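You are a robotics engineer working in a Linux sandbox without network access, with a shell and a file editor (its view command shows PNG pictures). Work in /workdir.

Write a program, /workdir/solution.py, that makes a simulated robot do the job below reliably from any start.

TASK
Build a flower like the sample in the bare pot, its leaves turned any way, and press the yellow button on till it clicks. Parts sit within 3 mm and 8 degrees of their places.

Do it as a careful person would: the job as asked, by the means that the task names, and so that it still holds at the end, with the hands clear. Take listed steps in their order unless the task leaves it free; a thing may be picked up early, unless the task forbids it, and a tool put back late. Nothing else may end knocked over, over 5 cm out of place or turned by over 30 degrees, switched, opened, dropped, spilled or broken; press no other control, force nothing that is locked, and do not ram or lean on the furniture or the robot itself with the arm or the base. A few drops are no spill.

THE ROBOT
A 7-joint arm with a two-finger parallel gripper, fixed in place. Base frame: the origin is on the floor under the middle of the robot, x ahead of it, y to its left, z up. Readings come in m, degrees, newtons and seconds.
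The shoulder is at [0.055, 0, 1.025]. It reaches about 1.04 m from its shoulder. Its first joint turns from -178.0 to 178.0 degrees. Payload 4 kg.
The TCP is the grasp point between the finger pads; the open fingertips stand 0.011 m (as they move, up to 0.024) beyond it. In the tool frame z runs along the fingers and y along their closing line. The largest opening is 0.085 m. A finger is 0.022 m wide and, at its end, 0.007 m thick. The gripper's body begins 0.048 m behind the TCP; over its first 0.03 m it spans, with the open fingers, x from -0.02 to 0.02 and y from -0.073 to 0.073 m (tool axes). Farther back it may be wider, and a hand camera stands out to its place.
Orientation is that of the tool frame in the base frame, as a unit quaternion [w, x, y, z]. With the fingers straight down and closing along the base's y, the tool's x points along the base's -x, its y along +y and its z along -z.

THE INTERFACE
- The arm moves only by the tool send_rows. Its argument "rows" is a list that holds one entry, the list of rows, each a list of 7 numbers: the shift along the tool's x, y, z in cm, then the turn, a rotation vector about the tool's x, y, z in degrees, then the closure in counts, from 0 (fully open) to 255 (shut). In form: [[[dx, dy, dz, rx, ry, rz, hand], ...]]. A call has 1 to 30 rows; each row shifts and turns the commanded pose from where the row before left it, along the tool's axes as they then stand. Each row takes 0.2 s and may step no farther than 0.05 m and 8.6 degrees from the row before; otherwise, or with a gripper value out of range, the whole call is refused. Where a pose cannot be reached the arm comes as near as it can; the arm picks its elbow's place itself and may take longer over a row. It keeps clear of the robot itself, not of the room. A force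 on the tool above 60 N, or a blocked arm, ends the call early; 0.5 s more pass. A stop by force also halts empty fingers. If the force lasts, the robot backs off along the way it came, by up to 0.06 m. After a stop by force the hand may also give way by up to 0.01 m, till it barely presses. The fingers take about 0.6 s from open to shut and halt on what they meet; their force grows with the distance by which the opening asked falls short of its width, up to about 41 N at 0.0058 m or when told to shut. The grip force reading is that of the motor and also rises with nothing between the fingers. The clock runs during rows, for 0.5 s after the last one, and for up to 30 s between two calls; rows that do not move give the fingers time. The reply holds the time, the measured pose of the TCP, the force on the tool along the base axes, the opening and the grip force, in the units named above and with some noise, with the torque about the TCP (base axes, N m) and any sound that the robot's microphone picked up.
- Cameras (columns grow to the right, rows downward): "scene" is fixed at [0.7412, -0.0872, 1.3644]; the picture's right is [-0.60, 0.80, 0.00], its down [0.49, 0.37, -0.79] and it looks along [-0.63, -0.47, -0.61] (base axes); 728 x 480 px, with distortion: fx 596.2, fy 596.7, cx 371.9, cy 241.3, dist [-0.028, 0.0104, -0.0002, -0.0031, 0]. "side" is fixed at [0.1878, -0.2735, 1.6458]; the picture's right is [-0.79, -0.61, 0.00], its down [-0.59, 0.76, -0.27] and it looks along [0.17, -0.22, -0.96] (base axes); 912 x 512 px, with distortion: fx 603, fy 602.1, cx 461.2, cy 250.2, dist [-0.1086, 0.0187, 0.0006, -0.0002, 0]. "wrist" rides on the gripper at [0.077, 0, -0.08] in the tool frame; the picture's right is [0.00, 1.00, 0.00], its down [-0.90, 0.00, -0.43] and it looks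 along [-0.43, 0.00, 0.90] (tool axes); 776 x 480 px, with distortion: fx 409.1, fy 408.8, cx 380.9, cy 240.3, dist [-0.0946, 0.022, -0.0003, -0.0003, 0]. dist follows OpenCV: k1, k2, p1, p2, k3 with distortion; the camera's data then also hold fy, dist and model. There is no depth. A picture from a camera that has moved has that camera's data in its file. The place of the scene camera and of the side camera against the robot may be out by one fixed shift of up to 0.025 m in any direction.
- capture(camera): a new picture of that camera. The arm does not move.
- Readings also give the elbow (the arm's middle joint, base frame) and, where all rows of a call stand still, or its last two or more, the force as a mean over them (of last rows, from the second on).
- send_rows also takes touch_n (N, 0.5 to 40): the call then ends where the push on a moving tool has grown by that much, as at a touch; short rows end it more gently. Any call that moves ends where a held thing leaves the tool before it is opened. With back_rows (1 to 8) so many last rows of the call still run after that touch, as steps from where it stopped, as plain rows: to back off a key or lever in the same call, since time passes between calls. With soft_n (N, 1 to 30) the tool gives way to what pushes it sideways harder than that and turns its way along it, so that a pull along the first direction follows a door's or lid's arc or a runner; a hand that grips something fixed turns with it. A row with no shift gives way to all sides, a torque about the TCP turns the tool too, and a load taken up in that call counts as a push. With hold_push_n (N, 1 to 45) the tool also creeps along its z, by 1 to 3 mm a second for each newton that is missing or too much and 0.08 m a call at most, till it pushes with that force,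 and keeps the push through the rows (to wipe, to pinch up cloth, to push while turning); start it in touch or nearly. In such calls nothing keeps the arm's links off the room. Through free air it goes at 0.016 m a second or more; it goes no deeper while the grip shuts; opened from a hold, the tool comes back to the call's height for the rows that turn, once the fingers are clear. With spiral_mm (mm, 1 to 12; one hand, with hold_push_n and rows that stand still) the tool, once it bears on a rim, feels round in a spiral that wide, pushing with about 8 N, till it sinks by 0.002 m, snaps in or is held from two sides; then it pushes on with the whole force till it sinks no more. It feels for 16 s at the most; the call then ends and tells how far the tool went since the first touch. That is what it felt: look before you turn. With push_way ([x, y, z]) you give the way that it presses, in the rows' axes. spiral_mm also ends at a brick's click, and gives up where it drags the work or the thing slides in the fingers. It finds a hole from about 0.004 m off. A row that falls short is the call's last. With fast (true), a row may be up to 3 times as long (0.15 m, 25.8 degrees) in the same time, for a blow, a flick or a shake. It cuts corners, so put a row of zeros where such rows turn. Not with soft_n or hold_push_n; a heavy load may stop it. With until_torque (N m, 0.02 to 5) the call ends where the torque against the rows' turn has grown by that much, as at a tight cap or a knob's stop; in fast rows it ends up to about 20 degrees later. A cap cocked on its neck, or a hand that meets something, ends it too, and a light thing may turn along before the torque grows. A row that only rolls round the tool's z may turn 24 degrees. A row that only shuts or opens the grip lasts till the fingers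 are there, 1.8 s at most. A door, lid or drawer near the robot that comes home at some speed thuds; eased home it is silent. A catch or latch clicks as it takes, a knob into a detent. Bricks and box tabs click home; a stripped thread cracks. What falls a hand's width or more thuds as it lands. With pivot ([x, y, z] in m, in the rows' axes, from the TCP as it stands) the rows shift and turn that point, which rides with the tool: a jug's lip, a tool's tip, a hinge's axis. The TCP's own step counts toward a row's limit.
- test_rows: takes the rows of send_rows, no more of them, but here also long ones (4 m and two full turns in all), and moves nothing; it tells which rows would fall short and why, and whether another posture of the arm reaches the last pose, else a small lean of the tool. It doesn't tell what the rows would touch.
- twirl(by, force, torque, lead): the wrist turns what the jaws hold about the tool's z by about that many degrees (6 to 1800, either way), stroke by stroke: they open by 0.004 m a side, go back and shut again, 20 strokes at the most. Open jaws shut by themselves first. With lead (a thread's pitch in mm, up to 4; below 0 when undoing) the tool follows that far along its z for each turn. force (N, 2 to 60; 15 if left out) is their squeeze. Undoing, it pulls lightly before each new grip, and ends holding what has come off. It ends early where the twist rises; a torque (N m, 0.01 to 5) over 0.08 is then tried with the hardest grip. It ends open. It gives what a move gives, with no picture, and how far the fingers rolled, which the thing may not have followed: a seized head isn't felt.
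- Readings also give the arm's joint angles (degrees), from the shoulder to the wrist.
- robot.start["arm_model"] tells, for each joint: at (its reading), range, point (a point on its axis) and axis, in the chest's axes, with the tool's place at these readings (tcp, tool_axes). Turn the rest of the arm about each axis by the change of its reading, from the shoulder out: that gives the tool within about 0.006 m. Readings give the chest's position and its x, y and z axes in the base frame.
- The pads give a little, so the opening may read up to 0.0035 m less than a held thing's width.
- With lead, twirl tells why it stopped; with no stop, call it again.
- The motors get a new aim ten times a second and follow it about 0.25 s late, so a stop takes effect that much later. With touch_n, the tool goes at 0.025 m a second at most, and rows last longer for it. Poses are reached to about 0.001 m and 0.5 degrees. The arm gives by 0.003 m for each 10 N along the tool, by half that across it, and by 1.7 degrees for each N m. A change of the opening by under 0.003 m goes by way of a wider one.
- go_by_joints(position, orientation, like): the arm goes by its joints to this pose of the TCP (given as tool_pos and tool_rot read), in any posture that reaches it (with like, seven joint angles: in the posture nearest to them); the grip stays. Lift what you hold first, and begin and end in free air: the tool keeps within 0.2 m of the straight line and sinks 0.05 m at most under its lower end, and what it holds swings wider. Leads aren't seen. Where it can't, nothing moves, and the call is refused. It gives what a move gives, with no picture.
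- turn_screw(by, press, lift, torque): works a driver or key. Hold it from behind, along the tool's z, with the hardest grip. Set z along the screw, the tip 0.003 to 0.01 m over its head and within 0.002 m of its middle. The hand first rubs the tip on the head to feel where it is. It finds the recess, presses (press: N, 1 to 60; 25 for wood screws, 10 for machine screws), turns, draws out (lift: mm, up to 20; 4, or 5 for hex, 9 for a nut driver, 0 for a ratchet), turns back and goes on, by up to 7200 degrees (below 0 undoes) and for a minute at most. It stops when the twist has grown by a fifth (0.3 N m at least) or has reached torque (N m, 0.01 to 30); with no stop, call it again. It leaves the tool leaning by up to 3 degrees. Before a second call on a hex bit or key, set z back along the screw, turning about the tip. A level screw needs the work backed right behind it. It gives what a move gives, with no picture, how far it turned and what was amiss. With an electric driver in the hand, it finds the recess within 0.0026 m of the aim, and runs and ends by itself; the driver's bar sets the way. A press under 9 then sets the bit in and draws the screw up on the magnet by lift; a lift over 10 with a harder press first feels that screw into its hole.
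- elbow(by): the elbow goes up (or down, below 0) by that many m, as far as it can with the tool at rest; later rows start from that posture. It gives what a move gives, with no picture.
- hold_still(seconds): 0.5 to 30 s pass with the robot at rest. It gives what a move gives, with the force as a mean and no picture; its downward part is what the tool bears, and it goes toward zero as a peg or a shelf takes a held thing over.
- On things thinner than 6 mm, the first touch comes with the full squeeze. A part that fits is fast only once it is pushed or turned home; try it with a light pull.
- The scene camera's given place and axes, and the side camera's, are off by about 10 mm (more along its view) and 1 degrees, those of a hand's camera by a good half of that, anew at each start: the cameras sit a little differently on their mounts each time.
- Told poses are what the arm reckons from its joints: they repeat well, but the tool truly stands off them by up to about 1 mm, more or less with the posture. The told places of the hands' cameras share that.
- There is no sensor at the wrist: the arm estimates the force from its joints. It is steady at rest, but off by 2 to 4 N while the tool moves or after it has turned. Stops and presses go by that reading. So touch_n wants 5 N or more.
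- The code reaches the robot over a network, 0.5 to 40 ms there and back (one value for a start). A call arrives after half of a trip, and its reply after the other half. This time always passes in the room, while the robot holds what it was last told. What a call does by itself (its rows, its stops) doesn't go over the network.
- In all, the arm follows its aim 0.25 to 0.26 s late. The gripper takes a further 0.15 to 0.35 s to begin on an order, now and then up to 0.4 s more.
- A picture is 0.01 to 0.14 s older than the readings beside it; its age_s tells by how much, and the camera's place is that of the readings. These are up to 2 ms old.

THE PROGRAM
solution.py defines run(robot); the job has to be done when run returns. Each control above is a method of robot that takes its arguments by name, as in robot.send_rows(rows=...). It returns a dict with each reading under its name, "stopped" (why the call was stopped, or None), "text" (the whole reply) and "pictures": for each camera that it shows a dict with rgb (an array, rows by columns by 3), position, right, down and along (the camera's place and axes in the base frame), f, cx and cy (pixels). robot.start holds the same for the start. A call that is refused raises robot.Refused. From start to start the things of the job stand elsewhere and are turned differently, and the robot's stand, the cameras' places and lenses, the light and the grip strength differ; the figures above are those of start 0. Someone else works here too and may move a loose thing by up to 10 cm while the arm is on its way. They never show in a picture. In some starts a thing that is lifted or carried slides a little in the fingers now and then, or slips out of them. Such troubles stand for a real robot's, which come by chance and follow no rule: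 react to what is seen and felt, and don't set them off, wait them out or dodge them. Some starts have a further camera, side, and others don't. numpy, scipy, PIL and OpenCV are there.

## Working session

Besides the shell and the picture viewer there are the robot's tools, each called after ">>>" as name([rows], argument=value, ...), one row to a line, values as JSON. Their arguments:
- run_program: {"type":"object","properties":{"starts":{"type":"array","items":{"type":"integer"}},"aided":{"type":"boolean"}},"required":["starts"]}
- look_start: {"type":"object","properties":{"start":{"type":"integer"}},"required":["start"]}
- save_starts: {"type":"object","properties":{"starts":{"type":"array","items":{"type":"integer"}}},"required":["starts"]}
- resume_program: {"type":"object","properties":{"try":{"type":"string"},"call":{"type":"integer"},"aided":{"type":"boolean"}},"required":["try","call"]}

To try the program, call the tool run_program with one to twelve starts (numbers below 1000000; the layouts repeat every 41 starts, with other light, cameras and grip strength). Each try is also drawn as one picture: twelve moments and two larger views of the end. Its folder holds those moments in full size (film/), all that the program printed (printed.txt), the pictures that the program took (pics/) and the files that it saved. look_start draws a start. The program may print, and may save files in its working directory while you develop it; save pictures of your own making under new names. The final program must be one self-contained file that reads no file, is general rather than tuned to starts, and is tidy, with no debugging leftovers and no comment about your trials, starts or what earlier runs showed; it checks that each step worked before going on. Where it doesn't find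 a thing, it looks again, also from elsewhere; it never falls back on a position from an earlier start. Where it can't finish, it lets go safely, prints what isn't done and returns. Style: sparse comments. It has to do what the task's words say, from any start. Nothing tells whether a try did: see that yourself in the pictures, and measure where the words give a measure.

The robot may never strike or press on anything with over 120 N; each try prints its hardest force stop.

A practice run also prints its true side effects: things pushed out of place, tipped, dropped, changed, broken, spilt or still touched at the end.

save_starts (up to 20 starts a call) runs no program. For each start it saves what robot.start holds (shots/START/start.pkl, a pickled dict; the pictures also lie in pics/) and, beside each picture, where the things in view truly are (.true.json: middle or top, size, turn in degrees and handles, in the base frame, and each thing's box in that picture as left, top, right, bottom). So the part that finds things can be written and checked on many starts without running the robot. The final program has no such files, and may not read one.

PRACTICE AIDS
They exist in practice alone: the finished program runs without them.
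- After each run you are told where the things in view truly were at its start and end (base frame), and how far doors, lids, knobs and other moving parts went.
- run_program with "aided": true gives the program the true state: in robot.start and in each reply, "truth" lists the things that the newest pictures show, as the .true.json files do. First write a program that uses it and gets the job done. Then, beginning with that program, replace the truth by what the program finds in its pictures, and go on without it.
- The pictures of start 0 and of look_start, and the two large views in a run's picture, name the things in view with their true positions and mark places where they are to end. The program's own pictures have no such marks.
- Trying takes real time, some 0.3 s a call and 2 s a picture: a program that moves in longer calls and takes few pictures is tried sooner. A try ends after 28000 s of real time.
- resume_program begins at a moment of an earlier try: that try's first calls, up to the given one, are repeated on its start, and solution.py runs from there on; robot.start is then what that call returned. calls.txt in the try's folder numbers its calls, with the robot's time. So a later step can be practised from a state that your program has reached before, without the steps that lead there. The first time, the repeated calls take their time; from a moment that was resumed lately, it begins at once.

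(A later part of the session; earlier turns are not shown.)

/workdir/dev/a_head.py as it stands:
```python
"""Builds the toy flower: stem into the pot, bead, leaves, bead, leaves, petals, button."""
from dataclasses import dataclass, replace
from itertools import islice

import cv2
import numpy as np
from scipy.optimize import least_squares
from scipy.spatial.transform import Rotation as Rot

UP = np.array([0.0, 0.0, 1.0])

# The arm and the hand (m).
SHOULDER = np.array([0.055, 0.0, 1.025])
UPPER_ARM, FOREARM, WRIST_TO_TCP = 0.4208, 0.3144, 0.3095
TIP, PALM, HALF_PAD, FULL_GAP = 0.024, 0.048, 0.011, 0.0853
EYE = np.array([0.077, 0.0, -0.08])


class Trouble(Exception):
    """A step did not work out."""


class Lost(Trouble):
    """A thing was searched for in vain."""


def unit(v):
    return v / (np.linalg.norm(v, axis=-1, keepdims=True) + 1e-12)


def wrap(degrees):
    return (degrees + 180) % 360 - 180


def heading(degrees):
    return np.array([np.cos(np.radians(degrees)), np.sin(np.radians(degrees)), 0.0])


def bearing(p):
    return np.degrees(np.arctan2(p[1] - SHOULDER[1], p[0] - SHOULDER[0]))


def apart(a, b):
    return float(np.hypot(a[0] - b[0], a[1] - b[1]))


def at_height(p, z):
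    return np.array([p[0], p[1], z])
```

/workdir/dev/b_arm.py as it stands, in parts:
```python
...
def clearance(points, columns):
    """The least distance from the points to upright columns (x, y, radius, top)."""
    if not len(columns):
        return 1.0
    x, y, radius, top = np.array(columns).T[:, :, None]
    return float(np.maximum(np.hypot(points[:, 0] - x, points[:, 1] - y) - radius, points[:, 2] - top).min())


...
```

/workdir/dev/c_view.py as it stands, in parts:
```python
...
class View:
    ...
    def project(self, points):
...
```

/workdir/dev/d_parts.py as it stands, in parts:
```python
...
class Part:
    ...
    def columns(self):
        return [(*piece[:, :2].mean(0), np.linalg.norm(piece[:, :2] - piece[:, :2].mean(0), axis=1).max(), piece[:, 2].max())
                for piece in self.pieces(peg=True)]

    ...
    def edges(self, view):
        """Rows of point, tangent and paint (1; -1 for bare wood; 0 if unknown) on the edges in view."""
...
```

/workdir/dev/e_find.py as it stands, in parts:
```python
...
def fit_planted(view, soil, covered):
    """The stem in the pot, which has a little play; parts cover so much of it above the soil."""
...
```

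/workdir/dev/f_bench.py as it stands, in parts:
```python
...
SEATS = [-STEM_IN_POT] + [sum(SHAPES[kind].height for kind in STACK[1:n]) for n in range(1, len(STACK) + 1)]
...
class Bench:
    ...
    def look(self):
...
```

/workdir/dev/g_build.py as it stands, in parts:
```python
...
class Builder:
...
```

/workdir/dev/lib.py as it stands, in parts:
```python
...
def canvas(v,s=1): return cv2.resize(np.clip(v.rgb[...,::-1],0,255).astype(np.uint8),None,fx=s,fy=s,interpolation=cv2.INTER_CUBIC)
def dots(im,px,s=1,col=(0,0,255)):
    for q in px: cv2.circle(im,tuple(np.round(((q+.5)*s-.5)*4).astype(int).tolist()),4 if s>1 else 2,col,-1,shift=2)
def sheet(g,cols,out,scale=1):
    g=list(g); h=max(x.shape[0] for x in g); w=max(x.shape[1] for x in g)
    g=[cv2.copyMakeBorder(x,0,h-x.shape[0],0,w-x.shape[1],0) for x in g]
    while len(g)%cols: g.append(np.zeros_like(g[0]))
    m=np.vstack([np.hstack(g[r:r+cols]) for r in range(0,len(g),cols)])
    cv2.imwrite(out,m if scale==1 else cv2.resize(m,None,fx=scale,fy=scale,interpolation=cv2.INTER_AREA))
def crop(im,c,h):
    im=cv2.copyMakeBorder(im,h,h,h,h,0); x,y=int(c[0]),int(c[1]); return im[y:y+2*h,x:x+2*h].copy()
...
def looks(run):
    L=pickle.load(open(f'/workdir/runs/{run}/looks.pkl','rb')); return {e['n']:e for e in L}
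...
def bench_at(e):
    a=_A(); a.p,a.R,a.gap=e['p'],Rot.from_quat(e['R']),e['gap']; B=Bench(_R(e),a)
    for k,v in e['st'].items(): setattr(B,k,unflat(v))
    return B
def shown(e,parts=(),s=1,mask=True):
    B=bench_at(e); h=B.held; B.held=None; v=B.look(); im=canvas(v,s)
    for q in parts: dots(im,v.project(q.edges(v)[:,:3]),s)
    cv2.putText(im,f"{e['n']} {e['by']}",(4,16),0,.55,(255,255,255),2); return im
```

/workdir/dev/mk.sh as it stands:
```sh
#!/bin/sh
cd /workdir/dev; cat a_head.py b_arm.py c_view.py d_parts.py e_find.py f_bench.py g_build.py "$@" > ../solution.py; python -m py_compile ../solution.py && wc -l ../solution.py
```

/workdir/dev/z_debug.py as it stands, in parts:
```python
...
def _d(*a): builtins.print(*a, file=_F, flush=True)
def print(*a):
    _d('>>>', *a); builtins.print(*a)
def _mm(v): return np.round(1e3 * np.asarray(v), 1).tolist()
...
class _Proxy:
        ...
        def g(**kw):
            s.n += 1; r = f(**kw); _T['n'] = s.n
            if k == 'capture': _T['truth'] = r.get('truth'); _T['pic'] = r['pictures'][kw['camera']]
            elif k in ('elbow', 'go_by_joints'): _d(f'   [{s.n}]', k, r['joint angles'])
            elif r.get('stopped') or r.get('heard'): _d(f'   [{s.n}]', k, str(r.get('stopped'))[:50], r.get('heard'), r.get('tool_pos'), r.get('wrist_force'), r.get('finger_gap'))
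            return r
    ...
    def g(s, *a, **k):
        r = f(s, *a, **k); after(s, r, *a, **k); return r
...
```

```bash
cd /workdir; cat dev/z_debug.py dev/z_drop.py dev/ed.py dev/lib.py dev/t_end.py; ls runs | tail -30
```

```text
import pickle, builtins, traceback, functools, time
_LOG, _F, _T = [], open('dbg.txt', 'w'), {}
_NAMES = {'flower stem': 'stem', 'stem bead': 'bead', 'leaf pair': 'leaves', 'petal ring': 'petals', 'flower button': 'button'}
def _d(*a): builtins.print(*a, file=_F, flush=True)
def print(*a):
    _d('>>>', *a); builtins.print(*a)
def _mm(v): return np.round(1e3 * np.asarray(v), 1).tolist()
def _truth(kind, p):
    c = [t for t in _T.get('truth') or [] if _NAMES.get(t['name'], t['name']) == kind and 'centre' in t]
    if not c: return ''
    t = min(c, key=lambda t: np.linalg.norm(t['centre'] - p))
    return f"err {_mm(p - t['centre'])} tilt {t['tilt']}"
class _Proxy:
    def __init__(s, r): s._r = r; s.n = 0
    def __getattr__(s, k):
        f = getattr(s._r, k)
        if k in ('start', 'Refused'): return f
        def g(**kw):
            s.n += 1; r = f(**kw); _T['n'] = s.n
            if k == 'capture': _T['truth'] = r.get('truth'); _T['pic'] = r['pictures'][kw['camera']]
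            elif k in ('elbow', 'go_by_joints'): _d(f'   [{s.n}]', k, r['joint angles'])
            elif r.get('stopped') or r.get('heard'): _d(f'   [{s.n}]', k, str(r.get('stopped'))[:50], r.get('heard'), r.get('tool_pos'), r.get('wrist_force'), r.get('finger_gap'))
            return r
        return g
def _wrap(cls, name, after):
    f = getattr(cls, name)
    @functools.wraps(f)
    def g(s, *a, **k):
        r = f(s, *a, **k); after(s, r, *a, **k); return r
    setattr(cls, name, g)
_look = Bench.look
def _l(s):
    st = {k: (list(v) if k == 'loose' else v) for k, v in vars(s).items() if k not in ('robot', 'arm')}
    try: return _look(s)
    finally:
        pic = dict(_T['pic']); pic['rgb'] = cv2.imencode('.png', pic['rgb'])[1]
        flat = lambda q: (q.kind, q.p, q.R.as_quat(), q.sunk, q.score) if isinstance(q, Part) else [flat(x) for x in q] if isinstance(q, list) else q
        _LOG.append(dict(n=_T['n'], by=traceback.extract_stack()[-2].name, pic=pic, p=s.arm.p, R=s.arm.R.as_quat(), gap=s.arm.gap, truth=_T['truth'], st={k: flat(v) for k, v in st.items()}))
        if s.held:
            w = s.held.carried_to(s.arm.p, s.arm.R)
            _d(f"  [{_T['n']}] held {s.held.score:.2f} foot {_mm(s.held.foot)} pitch {upright_pitch(s.held):.1f}", 'SLID' * bool(s.slid), _truth(w.kind, w.p))
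Bench.look = _l
_wrap(Bench, 'confirm', lambda s, r, part: _d(f"  [{_T['n']}] confirm", part.kind, r and f"{r.score:.2f} at {_mm(r.p)} moved {1e3 * apart(r.p, part.p):.1f} {'lying' * bool(r.lying)} {_truth(r.kind, r.p)}"))
_wrap(Bench, 'find_mouth', lambda s, r, v: _d(f"  [{_T['n']}] mouth", r is not None and (_mm(r - s.pot), _truth('flower pot', s.pot - .028 * UP))))
_wrap(Bench, 'score_next', lambda s, r, v: _d(f"  [{_T['n']}] score_next {STACK[s.built]} {r:.2f}"))
_wrap(Builder, 'lower', lambda s, r, p, *a, **k: _d(f"  [{_T['n']}] lower off {_mm(s.arm.p - p)} F {s.arm.reply['wrist_force']}"))
_wrap(Builder, 'hover', lambda s, r, foot, yaw: _d('  hover None') if r is None else _d(f"  [{_T['n']}] hover off {_mm(r.carried_to(s.arm.p, s.arm.R).foot - foot)}"))
_wrap(Builder, 'line_up', lambda s, r, *a: _d(f"[{_T['n']}] == {r[0].kind} grasp {np.round(angles(r[2]))} r {apart(r[1], SHOULDER):.2f} J {s.arm.reply['joint angles']}"))
_wrap(Builder, 'calibrate_on_pot', lambda s, r: _d(f"[{_T['n']}] cal", _mm(s.bench.mount[:3]), np.round(np.degrees(s.bench.mount[3:]), 2), _mm(s.bench.pot), _truth('flower pot', s.bench.pot - .028 * UP)))
_wrap(Builder, 'survey', lambda s, r: _d(f"[{_T['n']}] survey", [(q.kind, round(q.score, 2)) for q in s.bench.loose], s.bench.sample))
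_wrap(Arm, 'grip', lambda s, r, gap: gap or _d(f"  [{_T['n']}] shut {s.gap} {s.reply['finger_force']}"))
_cal = calibrate
def calibrate(*a):
    r = _cal(*a); _d('  misfit', round(r[2], 2), len(a[0])); return r
_run = run
def run(robot):
    try: _run(_Proxy(robot))
    except Exception: print(traceback.format_exc()[-900:])
    finally:
        _d('cpu', round(time.process_time()), 'calls', _T.get('n')); pickle.dump(_LOG, open('looks.pkl', 'wb'))

import random
_rnd = random.Random(str(time.time()))
_done = set(); _move = Builder.move
def _mv(s, p, R=None, **o):
    b = s.bench
    if b.held and b.built not in _done and traceback.extract_stack()[-2].name == 'pick':
        _done.add(b.built)
        if _rnd.random() < _DROP.get(b.held.kind, 0):
            h = _rnd.choice(_HEIGHTS[b.held.kind == 'stem']); s.arm.go(s.arm.goal_p + h * UP, step=.02)
            s.arm.grip(s.arm.gap + .006); s.arm.grip(0)
            _d('DROP', b.held.kind, h); _T['drop'] = b.held.kind, s.arm.p
            p = s.arm.goal_p + .01 * UP
    return _move(s, p, R, **o)
Builder.move = _mv
_rec = Builder.recover
def _r(s):
    _rec(s)
    if _T.get('drop'):
        kind, p = _T.pop('drop'); s.robot.capture(camera='scene')
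        _d('LANDED', [(t['name'], _mm(t['centre'] - p * [1, 1, 0]), t.get('tilt')) for t in _T['truth'] if _NAMES.get(t['name']) == kind and 'centre' in t])
Builder.recover = _r
_DROP = dict(stem=.25, bead=.6, leaves=.5, petals=.6, button=1); _HEIGHTS = (.015, .03, .06, .12), (.03, .05, .1)
def sub(f,a,b):
    f='/workdir/dev/'+f+'.py'; s=open(f).read(); assert s.count(a)==1,(f,a,s.count(a)); open(f,'w').write(s.replace(a,b))
import sys,pickle,glob,os,time; sys.path.insert(0,'/workdir/dev')
for _f in ('a_head','b_arm','c_view','d_parts','e_find','f_bench','g_build'):
    if os.path.exists(f'/workdir/dev/{_f}.py'): exec(compile(open(f'/workdir/dev/{_f}.py').read(),_f,'exec'))
MM=pickle.load(open('/workdir/dev/mounts.pkl','rb'))
NAMES={'flower stem':'stem','stem bead':'bead','leaf pair':'leaves','petal ring':'petals','flower button':'button'}
def pose(r):
    w,x,y,z=r['tool_rot']; return np.array(r['tool_pos']),Rot.from_quat([x,y,z,w])
def wview(e,mount,mask=True):
    v=View(e[1]['pictures']['wrist'],mount); p,R=pose(e[2])
    if mask: v.draw(v.free,[p+R.apply(q) for q in finger_pieces(e[2]['finger_gap'])],0)
    return v
def true_parts(T): return [Part(NAMES[t['name']],np.array(t['centre']),Rot.from_euler('z',t['yaw'],True)) for t in T if t['name'] in NAMES and 'centre' in t]
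def canvas(v,s=1): return cv2.resize(np.clip(v.rgb[...,::-1],0,255).astype(np.uint8),None,fx=s,fy=s,interpolation=cv2.INTER_CUBIC)
def dots(im,px,s=1,col=(0,0,255)):
    for q in px: cv2.circle(im,tuple(np.round(((q+.5)*s-.5)*4).astype(int).tolist()),4 if s>1 else 2,col,-1,shift=2)
def sheet(g,cols,out,scale=1):
    g=list(g); h=max(x.shape[0] for x in g); w=max(x.shape[1] for x in g)
    g=[cv2.copyMakeBorder(x,0,h-x.shape[0],0,w-x.shape[1],0) for x in g]
    while len(g)%cols: g.append(np.zeros_like(g[0]))
    m=np.vstack([np.hstack(g[r:r+cols]) for r in range(0,len(g),cols)])
    cv2.imwrite(out,m if scale==1 else cv2.resize(m,None,fx=scale,fy=scale,interpolation=cv2.INTER_AREA))
def crop(im,c,h):
    im=cv2.copyMakeBorder(im,h,h,h,h,0); x,y=int(c[0]),int(c[1]); return im[y:y+2*h,x:x+2*h].copy()
def log(run): return pickle.load(open(f'/workdir/runs/{run}/log.pkl','rb'))
def looks(run):
    L=pickle.load(open(f'/workdir/runs/{run}/looks.pkl','rb')); return {e['n']:e for e in L}
def unflat(q): return Part(q[0],q[1],Rot.from_quat(q[2]),q[3],q[4]) if isinstance(q,tuple) else [unflat(x) for x in q] if isinstance(q,list) else q
class _R:
    def __init__(s,e): s.e=e
    def capture(s,camera):
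        p=dict(s.e['pic']); p['rgb']=cv2.imdecode(p['rgb'],1); return {'pictures':{'wrist':p}}
class _A: pass
def bench_at(e):
    a=_A(); a.p,a.R,a.gap=e['p'],Rot.from_quat(e['R']),e['gap']; B=Bench(_R(e),a)
    for k,v in e['st'].items(): setattr(B,k,unflat(v))
    return B
def shown(e,parts=(),s=1,mask=True):
    B=bench_at(e); h=B.held; B.held=None; v=B.look(); im=canvas(v,s)
    for q in parts: dots(im,v.project(q.edges(v)[:,:3]),s)
    cv2.putText(im,f"{e['n']} {e['by']}",(4,16),0,.55,(255,255,255),2); return im
exec(open('/workdir/dev/lib.py').read())
for r in sorted(glob.glob('/workdir/runs/%s_*'%sys.argv[1])):
    L=looks(os.path.basename(r)); out=[]
    P0=None
    for n in sorted(L):
        T=L[n]['truth'] or []
        pot=[t for t in T if t['name']=='flower pot' and 'centre' in t]; st=[t for t in T if t['name']=='flower stem' and 'centre' in t]
        if pot and P0 is None: P0=np.array(pot[0]['centre'])
        if pot and st and L[n]['by'] in('is_on',) :
            d=np.array(st[0]['centre'])-pot[0]['centre']; out.append(f"{1e3*d[0]:.1f},{1e3*d[1]:.1f}/{st[0]['tilt']}")
    e=L[max(L)]['truth']; pot=[t for t in e if t['name']=='flower pot' and 'centre' in t]; b=[t for t in e if t['name']=='flower button' and 'centre' in t]
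    print(os.path.basename(r),out, np.round(1e3*(np.array(b[0]['centre'])-pot[0]['centre']),1) if pot and b else None, np.round(1e3*(pot[0]['centre']-P0),1) if pot else None)
print(e[0], pot, b)
017_start2
017_start20
017_start21
017_start22
017_start23
017_start24
017_start25
017_start26
017_start27
018_start2
018_start28
018_start29
018_start30
018_start31
018_start32
018_start33
018_start34
019_start30
020_start30
021_start31
022_start30
022_start31
022_start33
022_start35
022_start36
022_start37
022_start38
022_start39
022_start40
022_start43
```

View /workdir/start0/pics/000_scene.png

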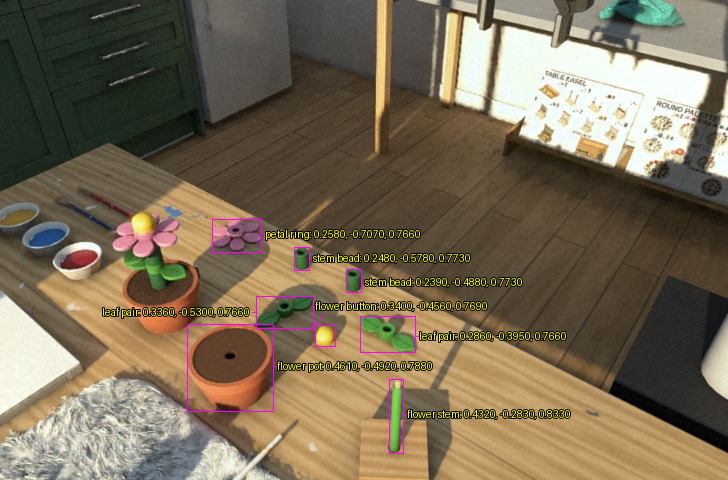

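```bash
cd /workdir; ls view | head -80; ls shots | wc -l; ls shots/1 shots/1/pics; cat dev/t_design.py; python - <<'E'
import json,glob
print(open(glob.glob('/workdir/shots/1/pics/*scene*.true.json')[0]).read()[:2500])
E
```

```text
a.png
b.png
false.png
samples.png
scenes0.png
scenes18.png
scenes27.png
scenes36.png
scenes9.png
41
shots/1:
pics
start.pkl

shots/1/pics:
000_scene.json
000_scene.png
000_scene.true.json
000_side.json
000_side.png
000_side.true.json
000_wrist.json
000_wrist.png
000_wrist.true.json
exec(open('/workdir/dev/lib.py').read())
AX=np.array([[0,1,0],[-.9,0,-.436],[-.436,0,.9]]); rng=np.random.default_rng(0)
def views(D):
    out=[]
    for tw,o,l,dist,right,up in D:
        lean=o*heading(0)+l*heading(90); R=Rot.from_rotvec(np.cross(lean,UP),degrees=True)*orient(tw)
        s=unit(SIGHT+right*AX[0]-up*AX[1]); p=-R.apply(dist*s+EYE); out.append((p,R,(tw,o,l)))
    return out
def trial(V,post):
    # linear solve of the rough stage
    J=[];W=[];b=[]; G={}; sc=rng.normal()*.012; A=rng.normal(size=(3,3))*.002
    for p,R,g in V:
        if g not in G: G[g]=rng.normal(size=3)*post,rng.normal(size=3)*post/.5
        ax=R.apply(AX); s=ax@(-(p+R.apply(EYE))); u=unit(s)
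        e=ax@(G[g][0]+A@p+np.cross(G[g][1],-p))+rng.normal(size=3)*.0001+u*rng.normal()*.0006+s*sc
        j=np.c_[-np.eye(3),np.cross(np.eye(3),s).T*-1,ax,-s]; P=np.eye(3)-np.outer(u,u)
        J+= [P@j/.0002,[u@j/.0006]]; b+=[P@e/.0002,[u@e/.0006]]
    J.append(np.diag([1/.006]*3+[100]*3+[0]*3+[50])); b.append(np.r_[rng.normal(size=6),0,0,0,0])
    x=np.linalg.lstsq(np.vstack(J),np.concatenate(b),rcond=None)[0]
    f=AX@(np.array([0,0,.02])-EYE); e=x[:3]+np.cross(x[3:6],f); u=unit(f)
    return np.r_[1e3*e[0],1e3*e@np.cross(u,[1,0,0]),1e3*e@u,np.degrees(x[3:6]),1e3*x[6:9]]
S=[s for s in STANCES]
designs={'now':[s+(.25,0,0) for s in S],
 'spread6':[S[0]+(.25,0,0),S[1]+(.27,.55,0),S[2]+(.25,0,0),S[3]+(.27,-.55,0),S[4]+(.25,0,0),S[5]+(.27,0,.25)],
 'plus2':[s+(.25,0,0) for s in S]+[S[3]+(.28,.55,0),S[3]+(.28,-.55,0)],
 'plus3':[s+(.25,0,0) for s in S]+[S[3]+(.28,.55,0),S[3]+(.28,-.55,0),S[3]+(.36,0,.2)],
 'far':[s+(.25,0,0) for s in S]+[S[3]+(.36,0,0)],
 'plus3b':[s+(.25,0,0) for s in S]+[S[3]+(.28,.55,.15),S[3]+(.28,-.55,.15),S[3]+(.36,0,-.1)],
 'tri':[S[0]+(.25,0,0),S[2]+(.25,0,0),S[4]+(.25,0,0),S[1]+(.25,0,0),S[5]+(.25,0,0),S[3]+(.28,.55,.2),S[3]+(.28,-.55,.2),S[3]+(.22,0,-.15)],
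}
np.set_printoptions(precision=2,suppress=True)
for k,D in designs.items():
    V=views(D); print(k.ljust(8),np.std([trial(V,.0003) for _ in range(400)],0))
{"time_s": 0.0, "things": [{"name": "flower pot", "centre": [0.546, 0.445, 0.788], "size": [0.092, 0.088, 0.056], "yaw": -3.0, "tilt": 0, "foot_top_z": [0.76, 0.816], "box": [270, 292, 335, 357]}, {"name": "flower stem", "centre": [0.357, 0.515, 0.833], "size": [0.01, 0.01, 0.13], "yaw": 12.0, "tilt": 0, "foot_top_z": [0.768, 0.898], "box": [415, 310, 425, 384]}, {"name": "stem bead", "centre": [0.413, 0.322, 0.773], "size": [0.022, 0.021, 0.026], "yaw": 13.0, "tilt": 0, "foot_top_z": [0.76, 0.786], "box": [404, 292, 418, 314]}, {"name": "leaf pair", "centre": [0.41, 0.4, 0.766], "size": [0.09, 0.027, 0.013], "yaw": -74.0, "tilt": 0, "foot_top_z": [0.76, 0.773], "box": [391, 319, 410, 357]}, {"name": "stem bead", "centre": [0.519, 0.524, 0.773], "size": [0.022, 0.021, 0.026], "yaw": 36.0, "tilt": 0, "foot_top_z": [0.76, 0.786], "box": [292, 359, 309, 384]}, {"name": "leaf pair", "centre": [0.323, 0.35, 0.766], "size": [0.09, 0.027, 0.013], "yaw": -125.0, "tilt": 0, "foot_top_z": [0.76, 0.773], "box": [442, 315, 484, 340]}, {"name": "petal ring", "centre": [0.792, 0.31, 0.766], "size": [0.082, 0.074, 0.013], "yaw": 86.0, "tilt": 0, "foot_top_z": [0.76, 0.773], "box": [180, 260, 226, 283]}, {"name": "flower button", "centre": [0.557, 0.309, 0.769], "size": [0.026, 0.026, 0.018], "yaw": 129.0, "tilt": 0, "foot_top_z": [0.76, 0.778], "box": [321, 281, 336, 296]}, {"name": "drying block", "centre": [0.357, 0.515, 0.774], "size": [0.07, 0.07, 0.028], "yaw": 12.0, "tilt": 0, "foot_top_z": [0.76, 0.788], "box": [390, 362, 446, 416]}, {"name": "water pot", "centre": [0.216, 0.693, 0.8], "size": [0.085, 0.082, 0.064], "yaw":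 -90.0, "tilt": 0, "foot_top_z": [0.768, 0.832], "box": [477, 461, 552, 487]}, {"name": "tea biscuit", "centre": [0.062, 0.724, 0.792], "size": [0.057, 0.057, 0.005], "yaw": -93.0, "tilt": 27, "foot_top_z": [0.772, 0.813]}, {"name": "tea biscuit", "centre": [0.078, 0.731, 0.79], "size": [0.057, 0.057, 0.005], "yaw": -93.0, "tilt": 27, "foot_top_z": [0.769, 0.81]}, {"name": "grape", "centre": [0.117, 0.754, 0.799], "size": [0.022, 0.019, 0.019], "yaw": -90.0, "tilt": 0, "foot_top_z": [0.789, 0.809]}, {"name": "grape", "centre": [0.109, 0.741, 0.785], "size": [0.019, 0.016, 0.016], "yaw": -90.0, "tilt": 0, "foot_top_z": [0.777, 0.793]}, {"name": "grape", "centre": [0.108, 0.775, 0.822], "size": [0.025, 0.02, 0.022], "yaw": -90.0, "tilt": 0, "foot_top_z": [0.811, 0.833]}, {"name": "grape", "centre": [0.134, 0.767, 0.807], "size": [0.019, 0.02, 0.017
```

View /workdir/view/samples.png

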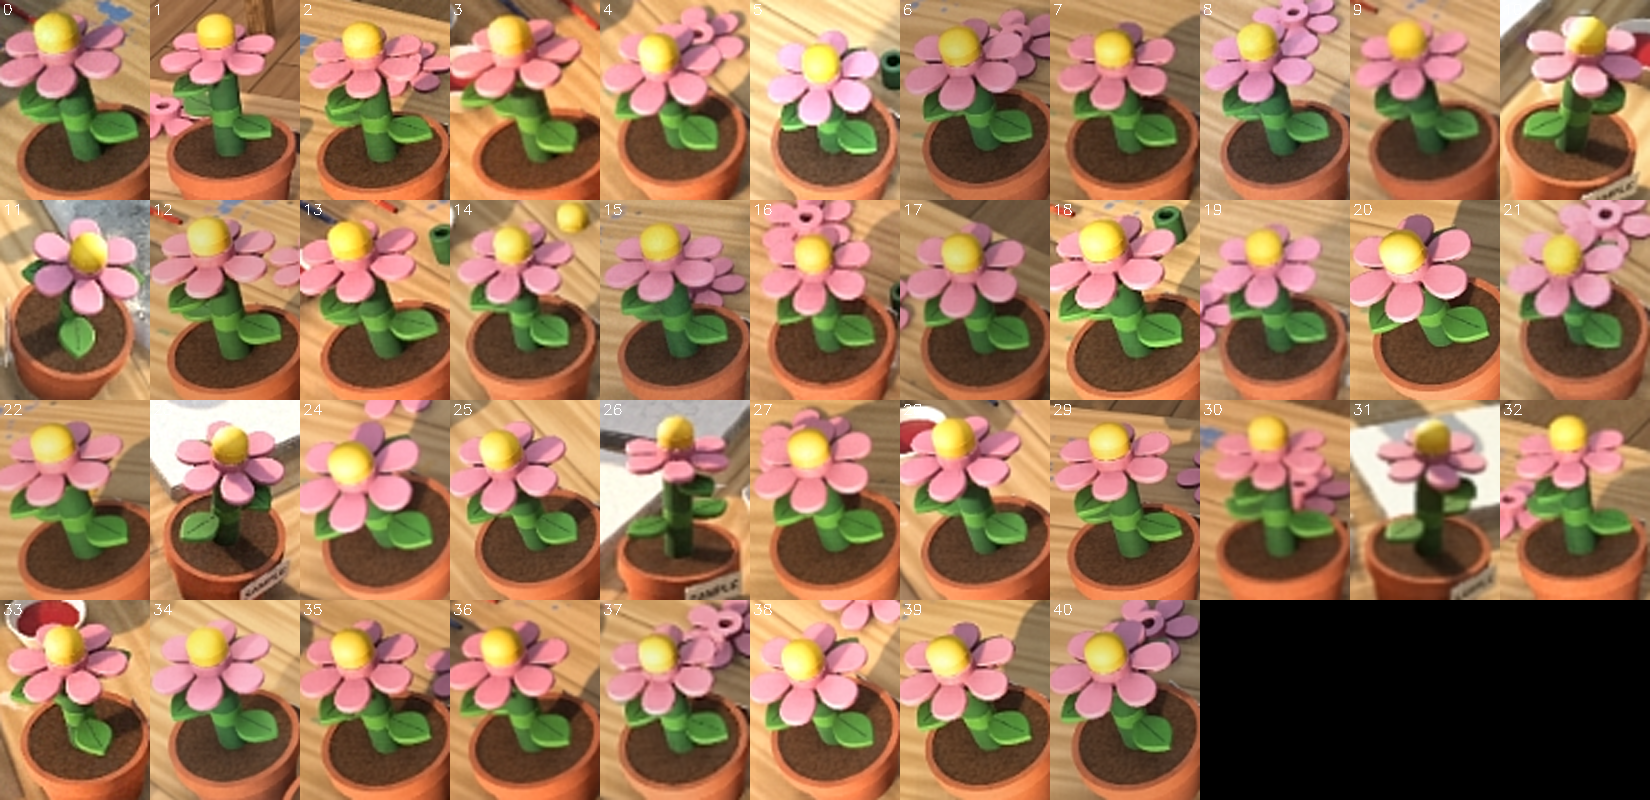

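```bash
cd /workdir; cat > dev/z_potmove.py <<'E'

import random
_rnd = random.Random(str(time.time()))
_pick = Builder.pick; _moved = set()
def _p(s, *a):
    _pick(s, *a); b = s.bench
    if b.built not in _moved and _rnd.random() < .6:
        _moved.add(b.built)
        for _ in range(50):
            d = _rnd.choice([.005, .012, .03, .06, .1]) * heading(_rnd.uniform(0, 360))
            if clearance((b.pot + d - .05 * UP)[None], b.columns()) > .03: break
        b.pot = b.pot + d; b.hole = b.hole + d; _d('POTMOVE', b.built, _mm(d))
Builder.pick = _p
E
dev/mk.sh z_debug.py z_potmove.py
```

```text
1410 ../solution.py
```

>>> run_program(starts=[3,10,17,26], aided=true)

```text
start 3: the program ran to its end; ended at 231 s after 195 calls; force stops 0; side effects: none; picture: runs/023_start3/film.png
truly, at the start (base frame, m): flower pot middle [0.76, 0.077, 0.788], turned -142.0 degrees; flower stem middle [0.649, 0.143, 0.833], turned -51.0 degrees; stem bead middle [0.665, 0.013, 0.773], turned 119.0 degrees; leaf pair middle [0.46, 0.13, 0.766], turned 42.0 degrees; stem bead middle [0.567, 0.007, 0.773], turned 85.0 degrees; leaf pair middle [0.56, 0.08, 0.766], turned 41.0 degrees; petal ring middle [0.753, -0.106, 0.766], turned 42.0 degrees; flower button middle [0.565, 0.238, 0.769], turned -15.0 degrees; drying block middle [0.649, 0.143, 0.774], turned -51.0 degrees; sample flower middle [0.893, -0.036, 0.843], turned -38.0 degrees
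truly, at the end (base frame, m): flower pot middle [0.76, 0.077, 0.788], turned -142.0 degrees; flower stem middle [0.76, 0.078, 0.851], turned -58.0 degrees; stem bead middle [0.761, 0.078, 0.868], turned 94.0 degrees; leaf pair middle [0.76, 0.078, 0.887], turned 7.0 degrees; stem bead middle [0.76, 0.077, 0.829], turned 130.0 degrees; leaf pair middle [0.76, 0.077, 0.848], turned 7.0 degrees; petal ring middle [0.76, 0.078, 0.9], turned 57.0 degrees; flower button middle [0.76, 0.078, 0.917], turned -4.0 degrees; sample flower middle [0.893, -0.036, 0.843], turned -38.0 degrees; drying block middle [0.649, 0.143, 0.774], turned -51.0 degrees; flat paintbrush middle [0.795, 0.235, 0.772], turned 45.0 degrees; clay heart middle [0.785, 0.338, 0.774], turned -135.0 degrees; clay flower middle [0.897, 0.305, 0.789], turned -135.0 degrees; silver bottle flip lid middle [0.955, 0.347, 0.872], turned to -0.0 degrees (shut 0.0, open 150.0); paint cap middle [0.955, 0.347, 0.861], turned -135.0 degrees; silver paint bottle middle [0.955, 0.347, 0.819], turned -135.0 degrees
truly, parts that move: silver bottle flip lid turns from 0 (shut) to 150 (open) degrees: -0 at the start, -0 to -0 on the way, -0 at the end
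The flower is built and the button clicked.

start 10: the program ran to its end; ended at 227 s after 196 calls; force stops 0; side effects: none; picture: runs/023_start10/film.png
truly, at the start (base frame, m): flower pot middle [0.316, -0.276, 0.788], turned 179.0 degrees; flower stem middle [0.418, -0.327, 0.833], turned -82.0 degrees; stem bead middle [0.492, -0.346, 0.773], turned 5.0 degrees; leaf pair middle [0.327, -0.495, 0.766], turned -102.0 degrees; stem bead middle [0.317, -0.616, 0.773], turned 110.0 degrees; leaf pair middle [0.402, -0.219, 0.766], turned 86.0 degrees; petal ring middle [0.342, -0.738, 0.766], turned 163.0 degrees; flower button middle [0.417, -0.48, 0.769], turned -84.0 degrees
truly, at the end (base frame, m): flower pot middle [0.316, -0.276, 0.788], turned 179.0 degrees; flower stem middle [0.316, -0.276, 0.851], turned -86.0 degrees; stem bead middle [0.317, -0.276, 0.868], turned -36.0 degrees; leaf pair middle [0.316, -0.276, 0.848], turned -36.0 degrees; stem bead middle [0.316, -0.276, 0.829], turned 136.0 degrees; leaf pair middle [0.316, -0.276, 0.887], turned 158.0 degrees; petal ring middle [0.317, -0.277, 0.9], turned -155.0 degrees; flower button middle [0.317, -0.276, 0.917], turned -76.0 degrees; drying block middle [0.418, -0.327, 0.774], turned -82.0 degrees; flat paintbrush middle [0.628, -0.397, 0.772], turned 0.0 degrees
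truly, parts that move: silver bottle flip lid turns from 0 (shut) to 150 (open) degrees: -0 at the start, -0 to -0 on the way, -0 at the end
The flower is built and the button clicked.

start 17: the program ran to its end; ended at 237 s after 199 calls; force stops 0; side effects: none; picture: runs/023_start17/film.png
truly, at the start (base frame, m): flower pot middle [0.469, -0.377, 0.788], turned 9.0 degrees; flower stem middle [0.456, -0.208, 0.833], turned -98.0 degrees; stem bead middle [0.265, -0.202, 0.773], turned -96.0 degrees; leaf pair middle [0.334, -0.174, 0.766], turned -111.0 degrees; stem bead middle [0.301, -0.312, 0.773], turned -150.0 degrees; leaf pair middle [0.299, -0.073, 0.766], turned -15.0 degrees; petal ring middle [0.324, -0.582, 0.766], turned 102.0 degrees; flower button middle [0.408, -0.284, 0.769], turned 100.0 degrees; sample flower middle [0.325, -0.444, 0.843], turned -93.0 degrees
truly, at the end (base frame, m): flower pot middle [0.469, -0.377, 0.788], turned 9.0 degrees; flower stem middle [0.47, -0.377, 0.851], turned -115.0 degrees; stem bead middle [0.47, -0.377, 0.868], turned -92.0 degrees; leaf pair middle [0.47, -0.378, 0.848], turned -42.0 degrees; stem bead middle [0.469, -0.377, 0.829], turned 161.0 degrees; leaf pair middle [0.47, -0.378, 0.887], turned -42.0 degrees; petal ring middle [0.469, -0.378, 0.9], turned 55.0 degrees; flower button middle [0.47, -0.378, 0.917], turned 166.0 degrees; sample flower middle [0.325, -0.444, 0.843], turned -93.0 degrees; flat paintbrush middle [0.578, -0.297, 0.772], turned 0.0 degrees; drying block middle [0.456, -0.208, 0.774], turned -98.0 degrees; silver bottle flip lid middle [0.77, -0.33, 0.872], turned to -0.0 degrees (shut 0.0, open 150.0); clay flower middle [0.699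, -0.319, 0.789], turned 180.0 degrees; clay heart middle [0.644, -0.216, 0.774], turned 180.0 degrees; paint cap middle [0.771, -0.331, 0.861], turned 180.0 degrees; silver paint bottle middle [0.771, -0.331, 0.819], turned 180.0 degrees
truly, parts that move: silver bottle flip lid turns from 0 (shut) to 150 (open) degrees: -0 at the start, -0 to -0 on the way, -0 at the end; right table drawer slides from 0 (shut) to 330 (open) mm: 0 at the start, 0 to 0 on the way, 0 at the end
The flower is built and the button clicked.

start 26: the program ran to its end; ended at 690 s after 587 calls; force stops 0; side effects: none; picture: runs/023_start26/film.png
truly, at the start (base frame, m): flower pot middle [0.729, 0.141, 0.788], turned 33.0 degrees; flower stem middle [0.526, 0.194, 0.833], turned -16.0 degrees; stem bead middle [0.767, -0.031, 0.773], turned -131.0 degrees; leaf pair middle [0.397, 0.264, 0.766], turned 79.0 degrees; stem bead middle [0.658, -0.029, 0.773], turned -105.0 degrees; leaf pair middle [0.433, 0.131, 0.766], turned -66.0 degrees; petal ring middle [0.756, -0.15, 0.766], turned -105.0 degrees; flower button middle [0.518, 0.062, 0.769], turned -128.0 degrees
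truly, at the end (base frame, m): flower pot middle [0.729, 0.141, 0.788], turned 33.0 degrees; flower stem middle [0.729, 0.143, 0.851], turned -26.0 degrees; stem bead middle [0.764, -0.033, 0.773], turned 160.0 degrees; leaf pair middle [0.729, 0.143, 0.848], turned 10.0 degrees; stem bead middle [0.729, 0.142, 0.829], turned -128.0 degrees; leaf pair middle [0.433, 0.131, 0.766], turned -66.0 degrees; petal ring middle [0.756, -0.15, 0.766], turned -105.0 degrees; flower button middle [0.518, 0.062, 0.769], turned -128.0 degrees; sample flower middle [0.824, 0.041, 0.843], turned -77.0 degrees; red paint dish middle [0.94, -0.092, 0.773], turned -135.0 degrees; blue paint dish middle [1.001, -0.152, 0.773], turned -135.0 degrees; fine paintbrush middle [0.929, -0.249, 0.764], turned -44.0 degrees; wide paintbrush middle [0.957, -0.221, 0.764], turned -44.0 degrees; blank canvas middle [1.018, 0.085, 0.768], turned -47.0 degrees; right table drawer middle [0.721, 0.099, 0.653], slid to 0.0 (shut 0.0, open 0.33); drying block middle [0.526, 0.194, 0.774], turned -16.0 degrees
truly, parts that move: right table drawer slides from 0 (shut) to 330 (open) mm: 0 at the start, 0 to 0 on the way, 0 at the end; silver bottle flip lid turns from 0 (shut) to 150 (open) degrees: -0 at the start, -0 to -0 on the way, -0 at the end
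Trying again: the pot could not be made out.
Trying again: the pot could not be made out.
Trying again: the pot could not be made out.
Trying again: the pot could not be made out.
Trying again: the pot could not be made out.
Trying again: the pot could not be made out.
Trying again: the pot could not be made out.
Trying again: the pot could not be made out.
Stopped: the bead could not be put on. Not put on: bead, leaves, petals, button.
```

```bash
cd /workdir; grep -n "POTMOVE\|mouth\|>>>\|==" runs/023_start26/dbg.txt | head -50; grep -c POTMOVE runs/023_*/dbg.txt
```

```text
11:[34] == stem grasp [22. 20.  0.] r 0.51 J [32.4, 19.8, 12.9, 106.8, -8.1, 34.2, 7.0]
14:POTMOVE 0 [-2.0, -11.8, 0.0]
18:  [44] mouth ([0.0, 0.0, 0.0], 'err [0.6, -0.4, 1.2] tilt 0')
27:[57] == bead grasp [27. 26.  0.] r 0.60 J [-15.8, 40.9, -6.8, 97.6, -29.5, 23.8, 63.9]
30:POTMOVE 1 [-40.9, 91.3, 0.0]
34:  [67] mouth ([-0.3, -0.0, 100.0], 'err [0.9, -0.6, 1.3] tilt 0')
42:[80] == leaves grasp [79. 20.  0.] r 0.43 J [11.9, 32.0, -19.0, 121.9, -21.1, 16.4, 72.3]
45:POTMOVE 2 [3.5, -3.5, 0.0]
48:  [88] mouth ([-0.4, 0.3, 100.0], 'err [0.8, -0.9, 1.3] tilt 0')
56:[101] == bead grasp [27. 38.  0.] r 0.70 J [-26.1, 52.3, -22.6, 84.9, -25.7, 18.0, 66.1]
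59:POTMOVE 3 [-28.3, -9.9, 0.0]
63:  [111] mouth False
67:  [118] mouth False
71:  [125] mouth False
76:  [133] mouth False
81:  [141] mouth False
84:>>> Trying again: the pot could not be made out.
88:[157] == bead grasp [27. 38.  0.] r 0.70 J [-20.8, 50.8, -13.1, 84.8, -43.4, 21.6, 80.0]
93:  [165] mouth False
98:  [173] mouth False
102:  [180] mouth False
106:  [187] mouth False
111:  [195] mouth False
116:  [203] mouth False
119:>>> Trying again: the pot could not be made out.
123:[219] == bead grasp [27. 38.  0.] r 0.70 J [-29.4, 53.9, -29.2, 84.2, -8.0, 17.2, 51.4]
129:  [228] mouth False
133:  [235] mouth False
137:  [242] mouth False
142:  [250] mouth False
147:  [258] mouth False
152:  [266] mouth False
155:>>> Trying again: the pot could not be made out.
160:[283] == bead grasp [27. 38.  0.] r 0.70 J [-30.7, 54.4, -31.6, 84.5, -2.1, 16.7, 46.7]
166:  [292] mouth False
171:  [300] mouth False
176:  [308] mouth False
181:  [316] mouth False
185:  [323] mouth False
190:  [331] mouth False
193:>>> Trying again: the pot could not be made out.
198:[348] == bead grasp [47. 32.  0.] r 0.71 J [-17.1, 55.6, -3.9, 67.2, -35.0, 47.3, 84.5]
203:  [356] mouth False
208:  [364] mouth False
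212:  [371] mouth False
216:  [378] mouth False
220:  [385] mouth False
224:  [392] mouth False
226:>>> Trying again: the pot could not be made out.
230:[407] == bead grasp [27. 38.  0.] r 0.70 J [-30.7, 54.3, -31.4, 84.7, -2.8, 16.5, 47.2]
runs/023_start10/dbg.txt:3
runs/023_start17/dbg.txt:3
runs/023_start26/dbg.txt:4
runs/023_start3/dbg.txt:4
```

```bash
cd /workdir; cat > /tmp/a.py <<'E'
exec(open('/workdir/dev/lib.py').read())
L=looks('023_start26'); g=[]
for n in sorted(L):
    if 100<n<135:
        st=L[n]['st']; print(n,L[n]['by'],np.round(st['pot'],4),np.round(st['hole'],4),None if st['sample'] is None else np.round(st['sample'],4),st['built'])
        if 106<n<120: g.append(shown(L[n]))
sheet(g[:6],3,'/workdir/view/a.png',.6)
E
python /tmp/a.py
```

```text
101 confirm [0.7298 0.1401 0.8173] [0.7298 0.1401 0.8173] [0.826  0.0405 0.8172] 3
107 aim [0.7014 0.1303 0.8173] [0.7014 0.1303 0.8173] [0.8259 0.0412 0.8173] 3
109 aim [0.7294 0.1401 0.8172] [0.7014 0.1303 0.8173] [0.8259 0.041  0.8172] 3
111 aim [0.7294 0.1401 0.8172] [0.7014 0.1303 0.8173] [0.8258 0.041  0.8172] 3
114 view_from [0.7294 0.1401 0.8172] [0.7294 0.1401 0.8172] [0.8258 0.041  0.8172] 3
116 aim [0.7294 0.1401 0.8172] [0.7294 0.1401 0.8172] [0.8273 0.0405 0.8172] 3
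118 aim [0.7294 0.1401 0.8172] [0.7294 0.1401 0.8172] [0.8258 0.0405 0.8172] 3
121 view_from [0.7294 0.1401 0.8172] [0.7294 0.1401 0.8172] [0.8258 0.0405 0.8172] 3
123 aim [0.7294 0.1401 0.8172] [0.7294 0.1401 0.8172] [0.8276 0.0403 0.8172] 3
125 aim [0.7294 0.1401 0.8172] [0.7294 0.1401 0.8172] [0.8257 0.0406 0.8172] 3
129 view_from [0.7294 0.1401 0.8172] [0.7294 0.1401 0.8172] [0.8257 0.0406 0.8172] 3
131 aim [0.7294 0.1401 0.8172] [0.7294 0.1401 0.8172] [0.8272 0.0404 0.8172] 3
133 aim [0.7294 0.1401 0.8172] [0.7294 0.1401 0.8172] [0.8258 0.0407 0.8172] 3
```

View /workdir/view/a.png

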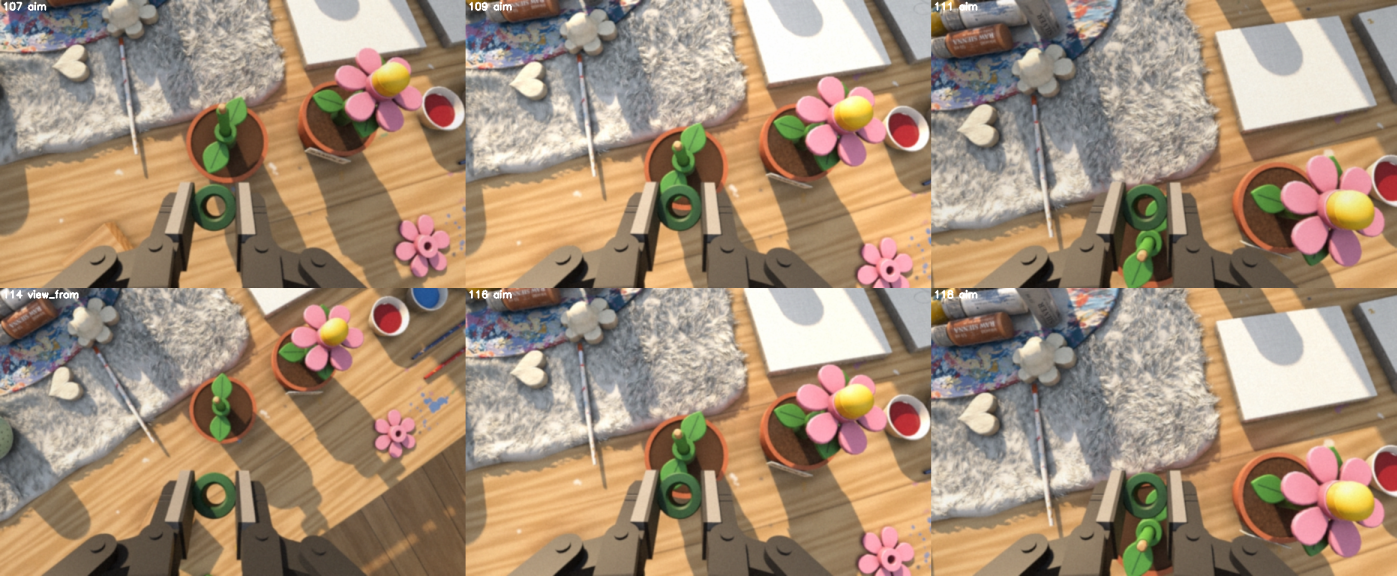

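```bash
cd /workdir; sed -n 42,66p runs/023_start26/dbg.txt; cat > /tmp/a.py <<'E'
exec(open('/workdir/dev/lib.py').read())
L=looks('023_start26'); g=[]
for n in (88,109,111,114,118,356):
    e=L[n]; B=bench_at(e); v=B.look()
    soil=np.array([0.7294,0.1401,0.8172]); st=fit_planted(v,soil,SEATS[B.built])
    T={t['name']:t for t in e['truth'] if 'centre' in t}
    print(n,round(st.score,2),np.round(1e3*(st.p+st.axis*.065-soil),1),T.get('flower stem',{}).get('centre'),T.get('flower stem',{}).get('tilt'),T['flower pot']['centre'])
    im=canvas(v,4); m=cv2.resize(v.free,None,fx=4,fy=4); im[m<.5]//=2
    dots(im,v.project(st.edges(v)[:,:3]),4)
    g.append(crop(im,4*v.project(soil+.085*UP),230))
sheet(g,3,'/workdir/view/a.png',1)
E
python /tmp/a.py
```

```text
[80] == leaves grasp [79. 20.  0.] r 0.43 J [11.9, 32.0, -19.0, 121.9, -21.1, 16.4, 72.3]
  [81] lower off [-0.4, -0.4, -0.8] F [1.3, 0.3, 3.4]
  [82] shut 0.0209 34.8
POTMOVE 2 [3.5, -3.5, 0.0]
  [86] held 0.91 foot [-6.6, -0.3, 24.0] pitch 19.5 SLID err [0.3, -0.2, 1.5] tilt 1
  [88] held 0.92 foot [-6.1, -0.2, 24.2] pitch 19.5  err [0.7, -0.5, 1.6] tilt 1
  [88] mouth ([-0.4, 0.3, 100.0], 'err [0.8, -0.9, 1.3] tilt 0')
  [91] held 0.89 foot [-5.8, -0.2, 23.9] pitch 20.0  err [0.8, -0.4, 2.2] tilt 1
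  [91] hover off [-0.8, 0.1, 0.1]
  [92] lower off [-0.3, -0.1, 0.4] F [-1.2, 0.3, 1.7]
  [93] lower off [-0.9, -0.2, 0.2] F [0.9, -0.3, -1.6]
  [97] score_next leaves 0.81
  [99] confirm bead 1.06 at [767.0, -32.2, 774.2] moved 0.5  err [-0.0, -1.2, 1.2] tilt 0
  [101] confirm bead 0.91 at [767.0, -31.7, 774.3] moved 0.5  err [0.0, -0.7, 1.3] tilt 0
[101] == bead grasp [27. 38.  0.] r 0.70 J [-26.1, 52.3, -22.6, 84.9, -25.7, 18.0, 66.1]
  [102] lower off [-0.0, 0.6, -0.2] F [-1.2, 1.0, 1.1]
  [103] shut 0.022 34.6
POTMOVE 3 [-28.3, -9.9, 0.0]
  [107] held 0.93 foot [-13.3, -0.2, 32.1] pitch 38.3  err [0.1, -0.4, 0.7] tilt 0
  [109] held 0.84 foot [-13.2, -0.2, 32.3] pitch 38.1  err [-0.2, -0.0, 0.8] tilt 0
  [111] held 0.83 foot [-13.1, 0.3, 32.3] pitch 38.1  err [-0.3, -0.5, 0.7] tilt 0
  [111] mouth False
  [114] held 0.98 foot [-12.8, -0.4, 32.0] pitch 38.3  err [-0.5, -0.3, 0.8] tilt 13
  [116] held 0.83 foot [-13.8, -0.2, 32.2] pitch 38.2  err [-0.3, -0.6, 0.2] tilt 0
  [118] held 0.80 foot [-13.4, -0.1, 32.2] pitch 38.1  err [-0.5, -0.7, 0.3] tilt 0
88 0.98 [ -0.    0.4 100. ] [0.729, 0.141, 0.851] 0 [0.729, 0.141, 0.788]
109 0.5 [ -1.4   1.8 100. ] [0.729, 0.143, 0.851] 3 [0.729, 0.141, 0.788]
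111 0.33 [  1.2   2.2 100. ] [0.729, 0.143, 0.851] 3 [0.729, 0.141, 0.788]
114 0.46 [ -1.4   1.  100. ] [0.729, 0.143, 0.851] 3 [0.729, 0.141, 0.788]
118 0.36 [  1.    2.3 100. ] [0.729, 0.143, 0.851] 3 [0.729, 0.141, 0.788]
356 0.38 [ -0.4  -2.4 100. ] [0.729, 0.143, 0.851] 3 [0.729, 0.141, 0.788]
```

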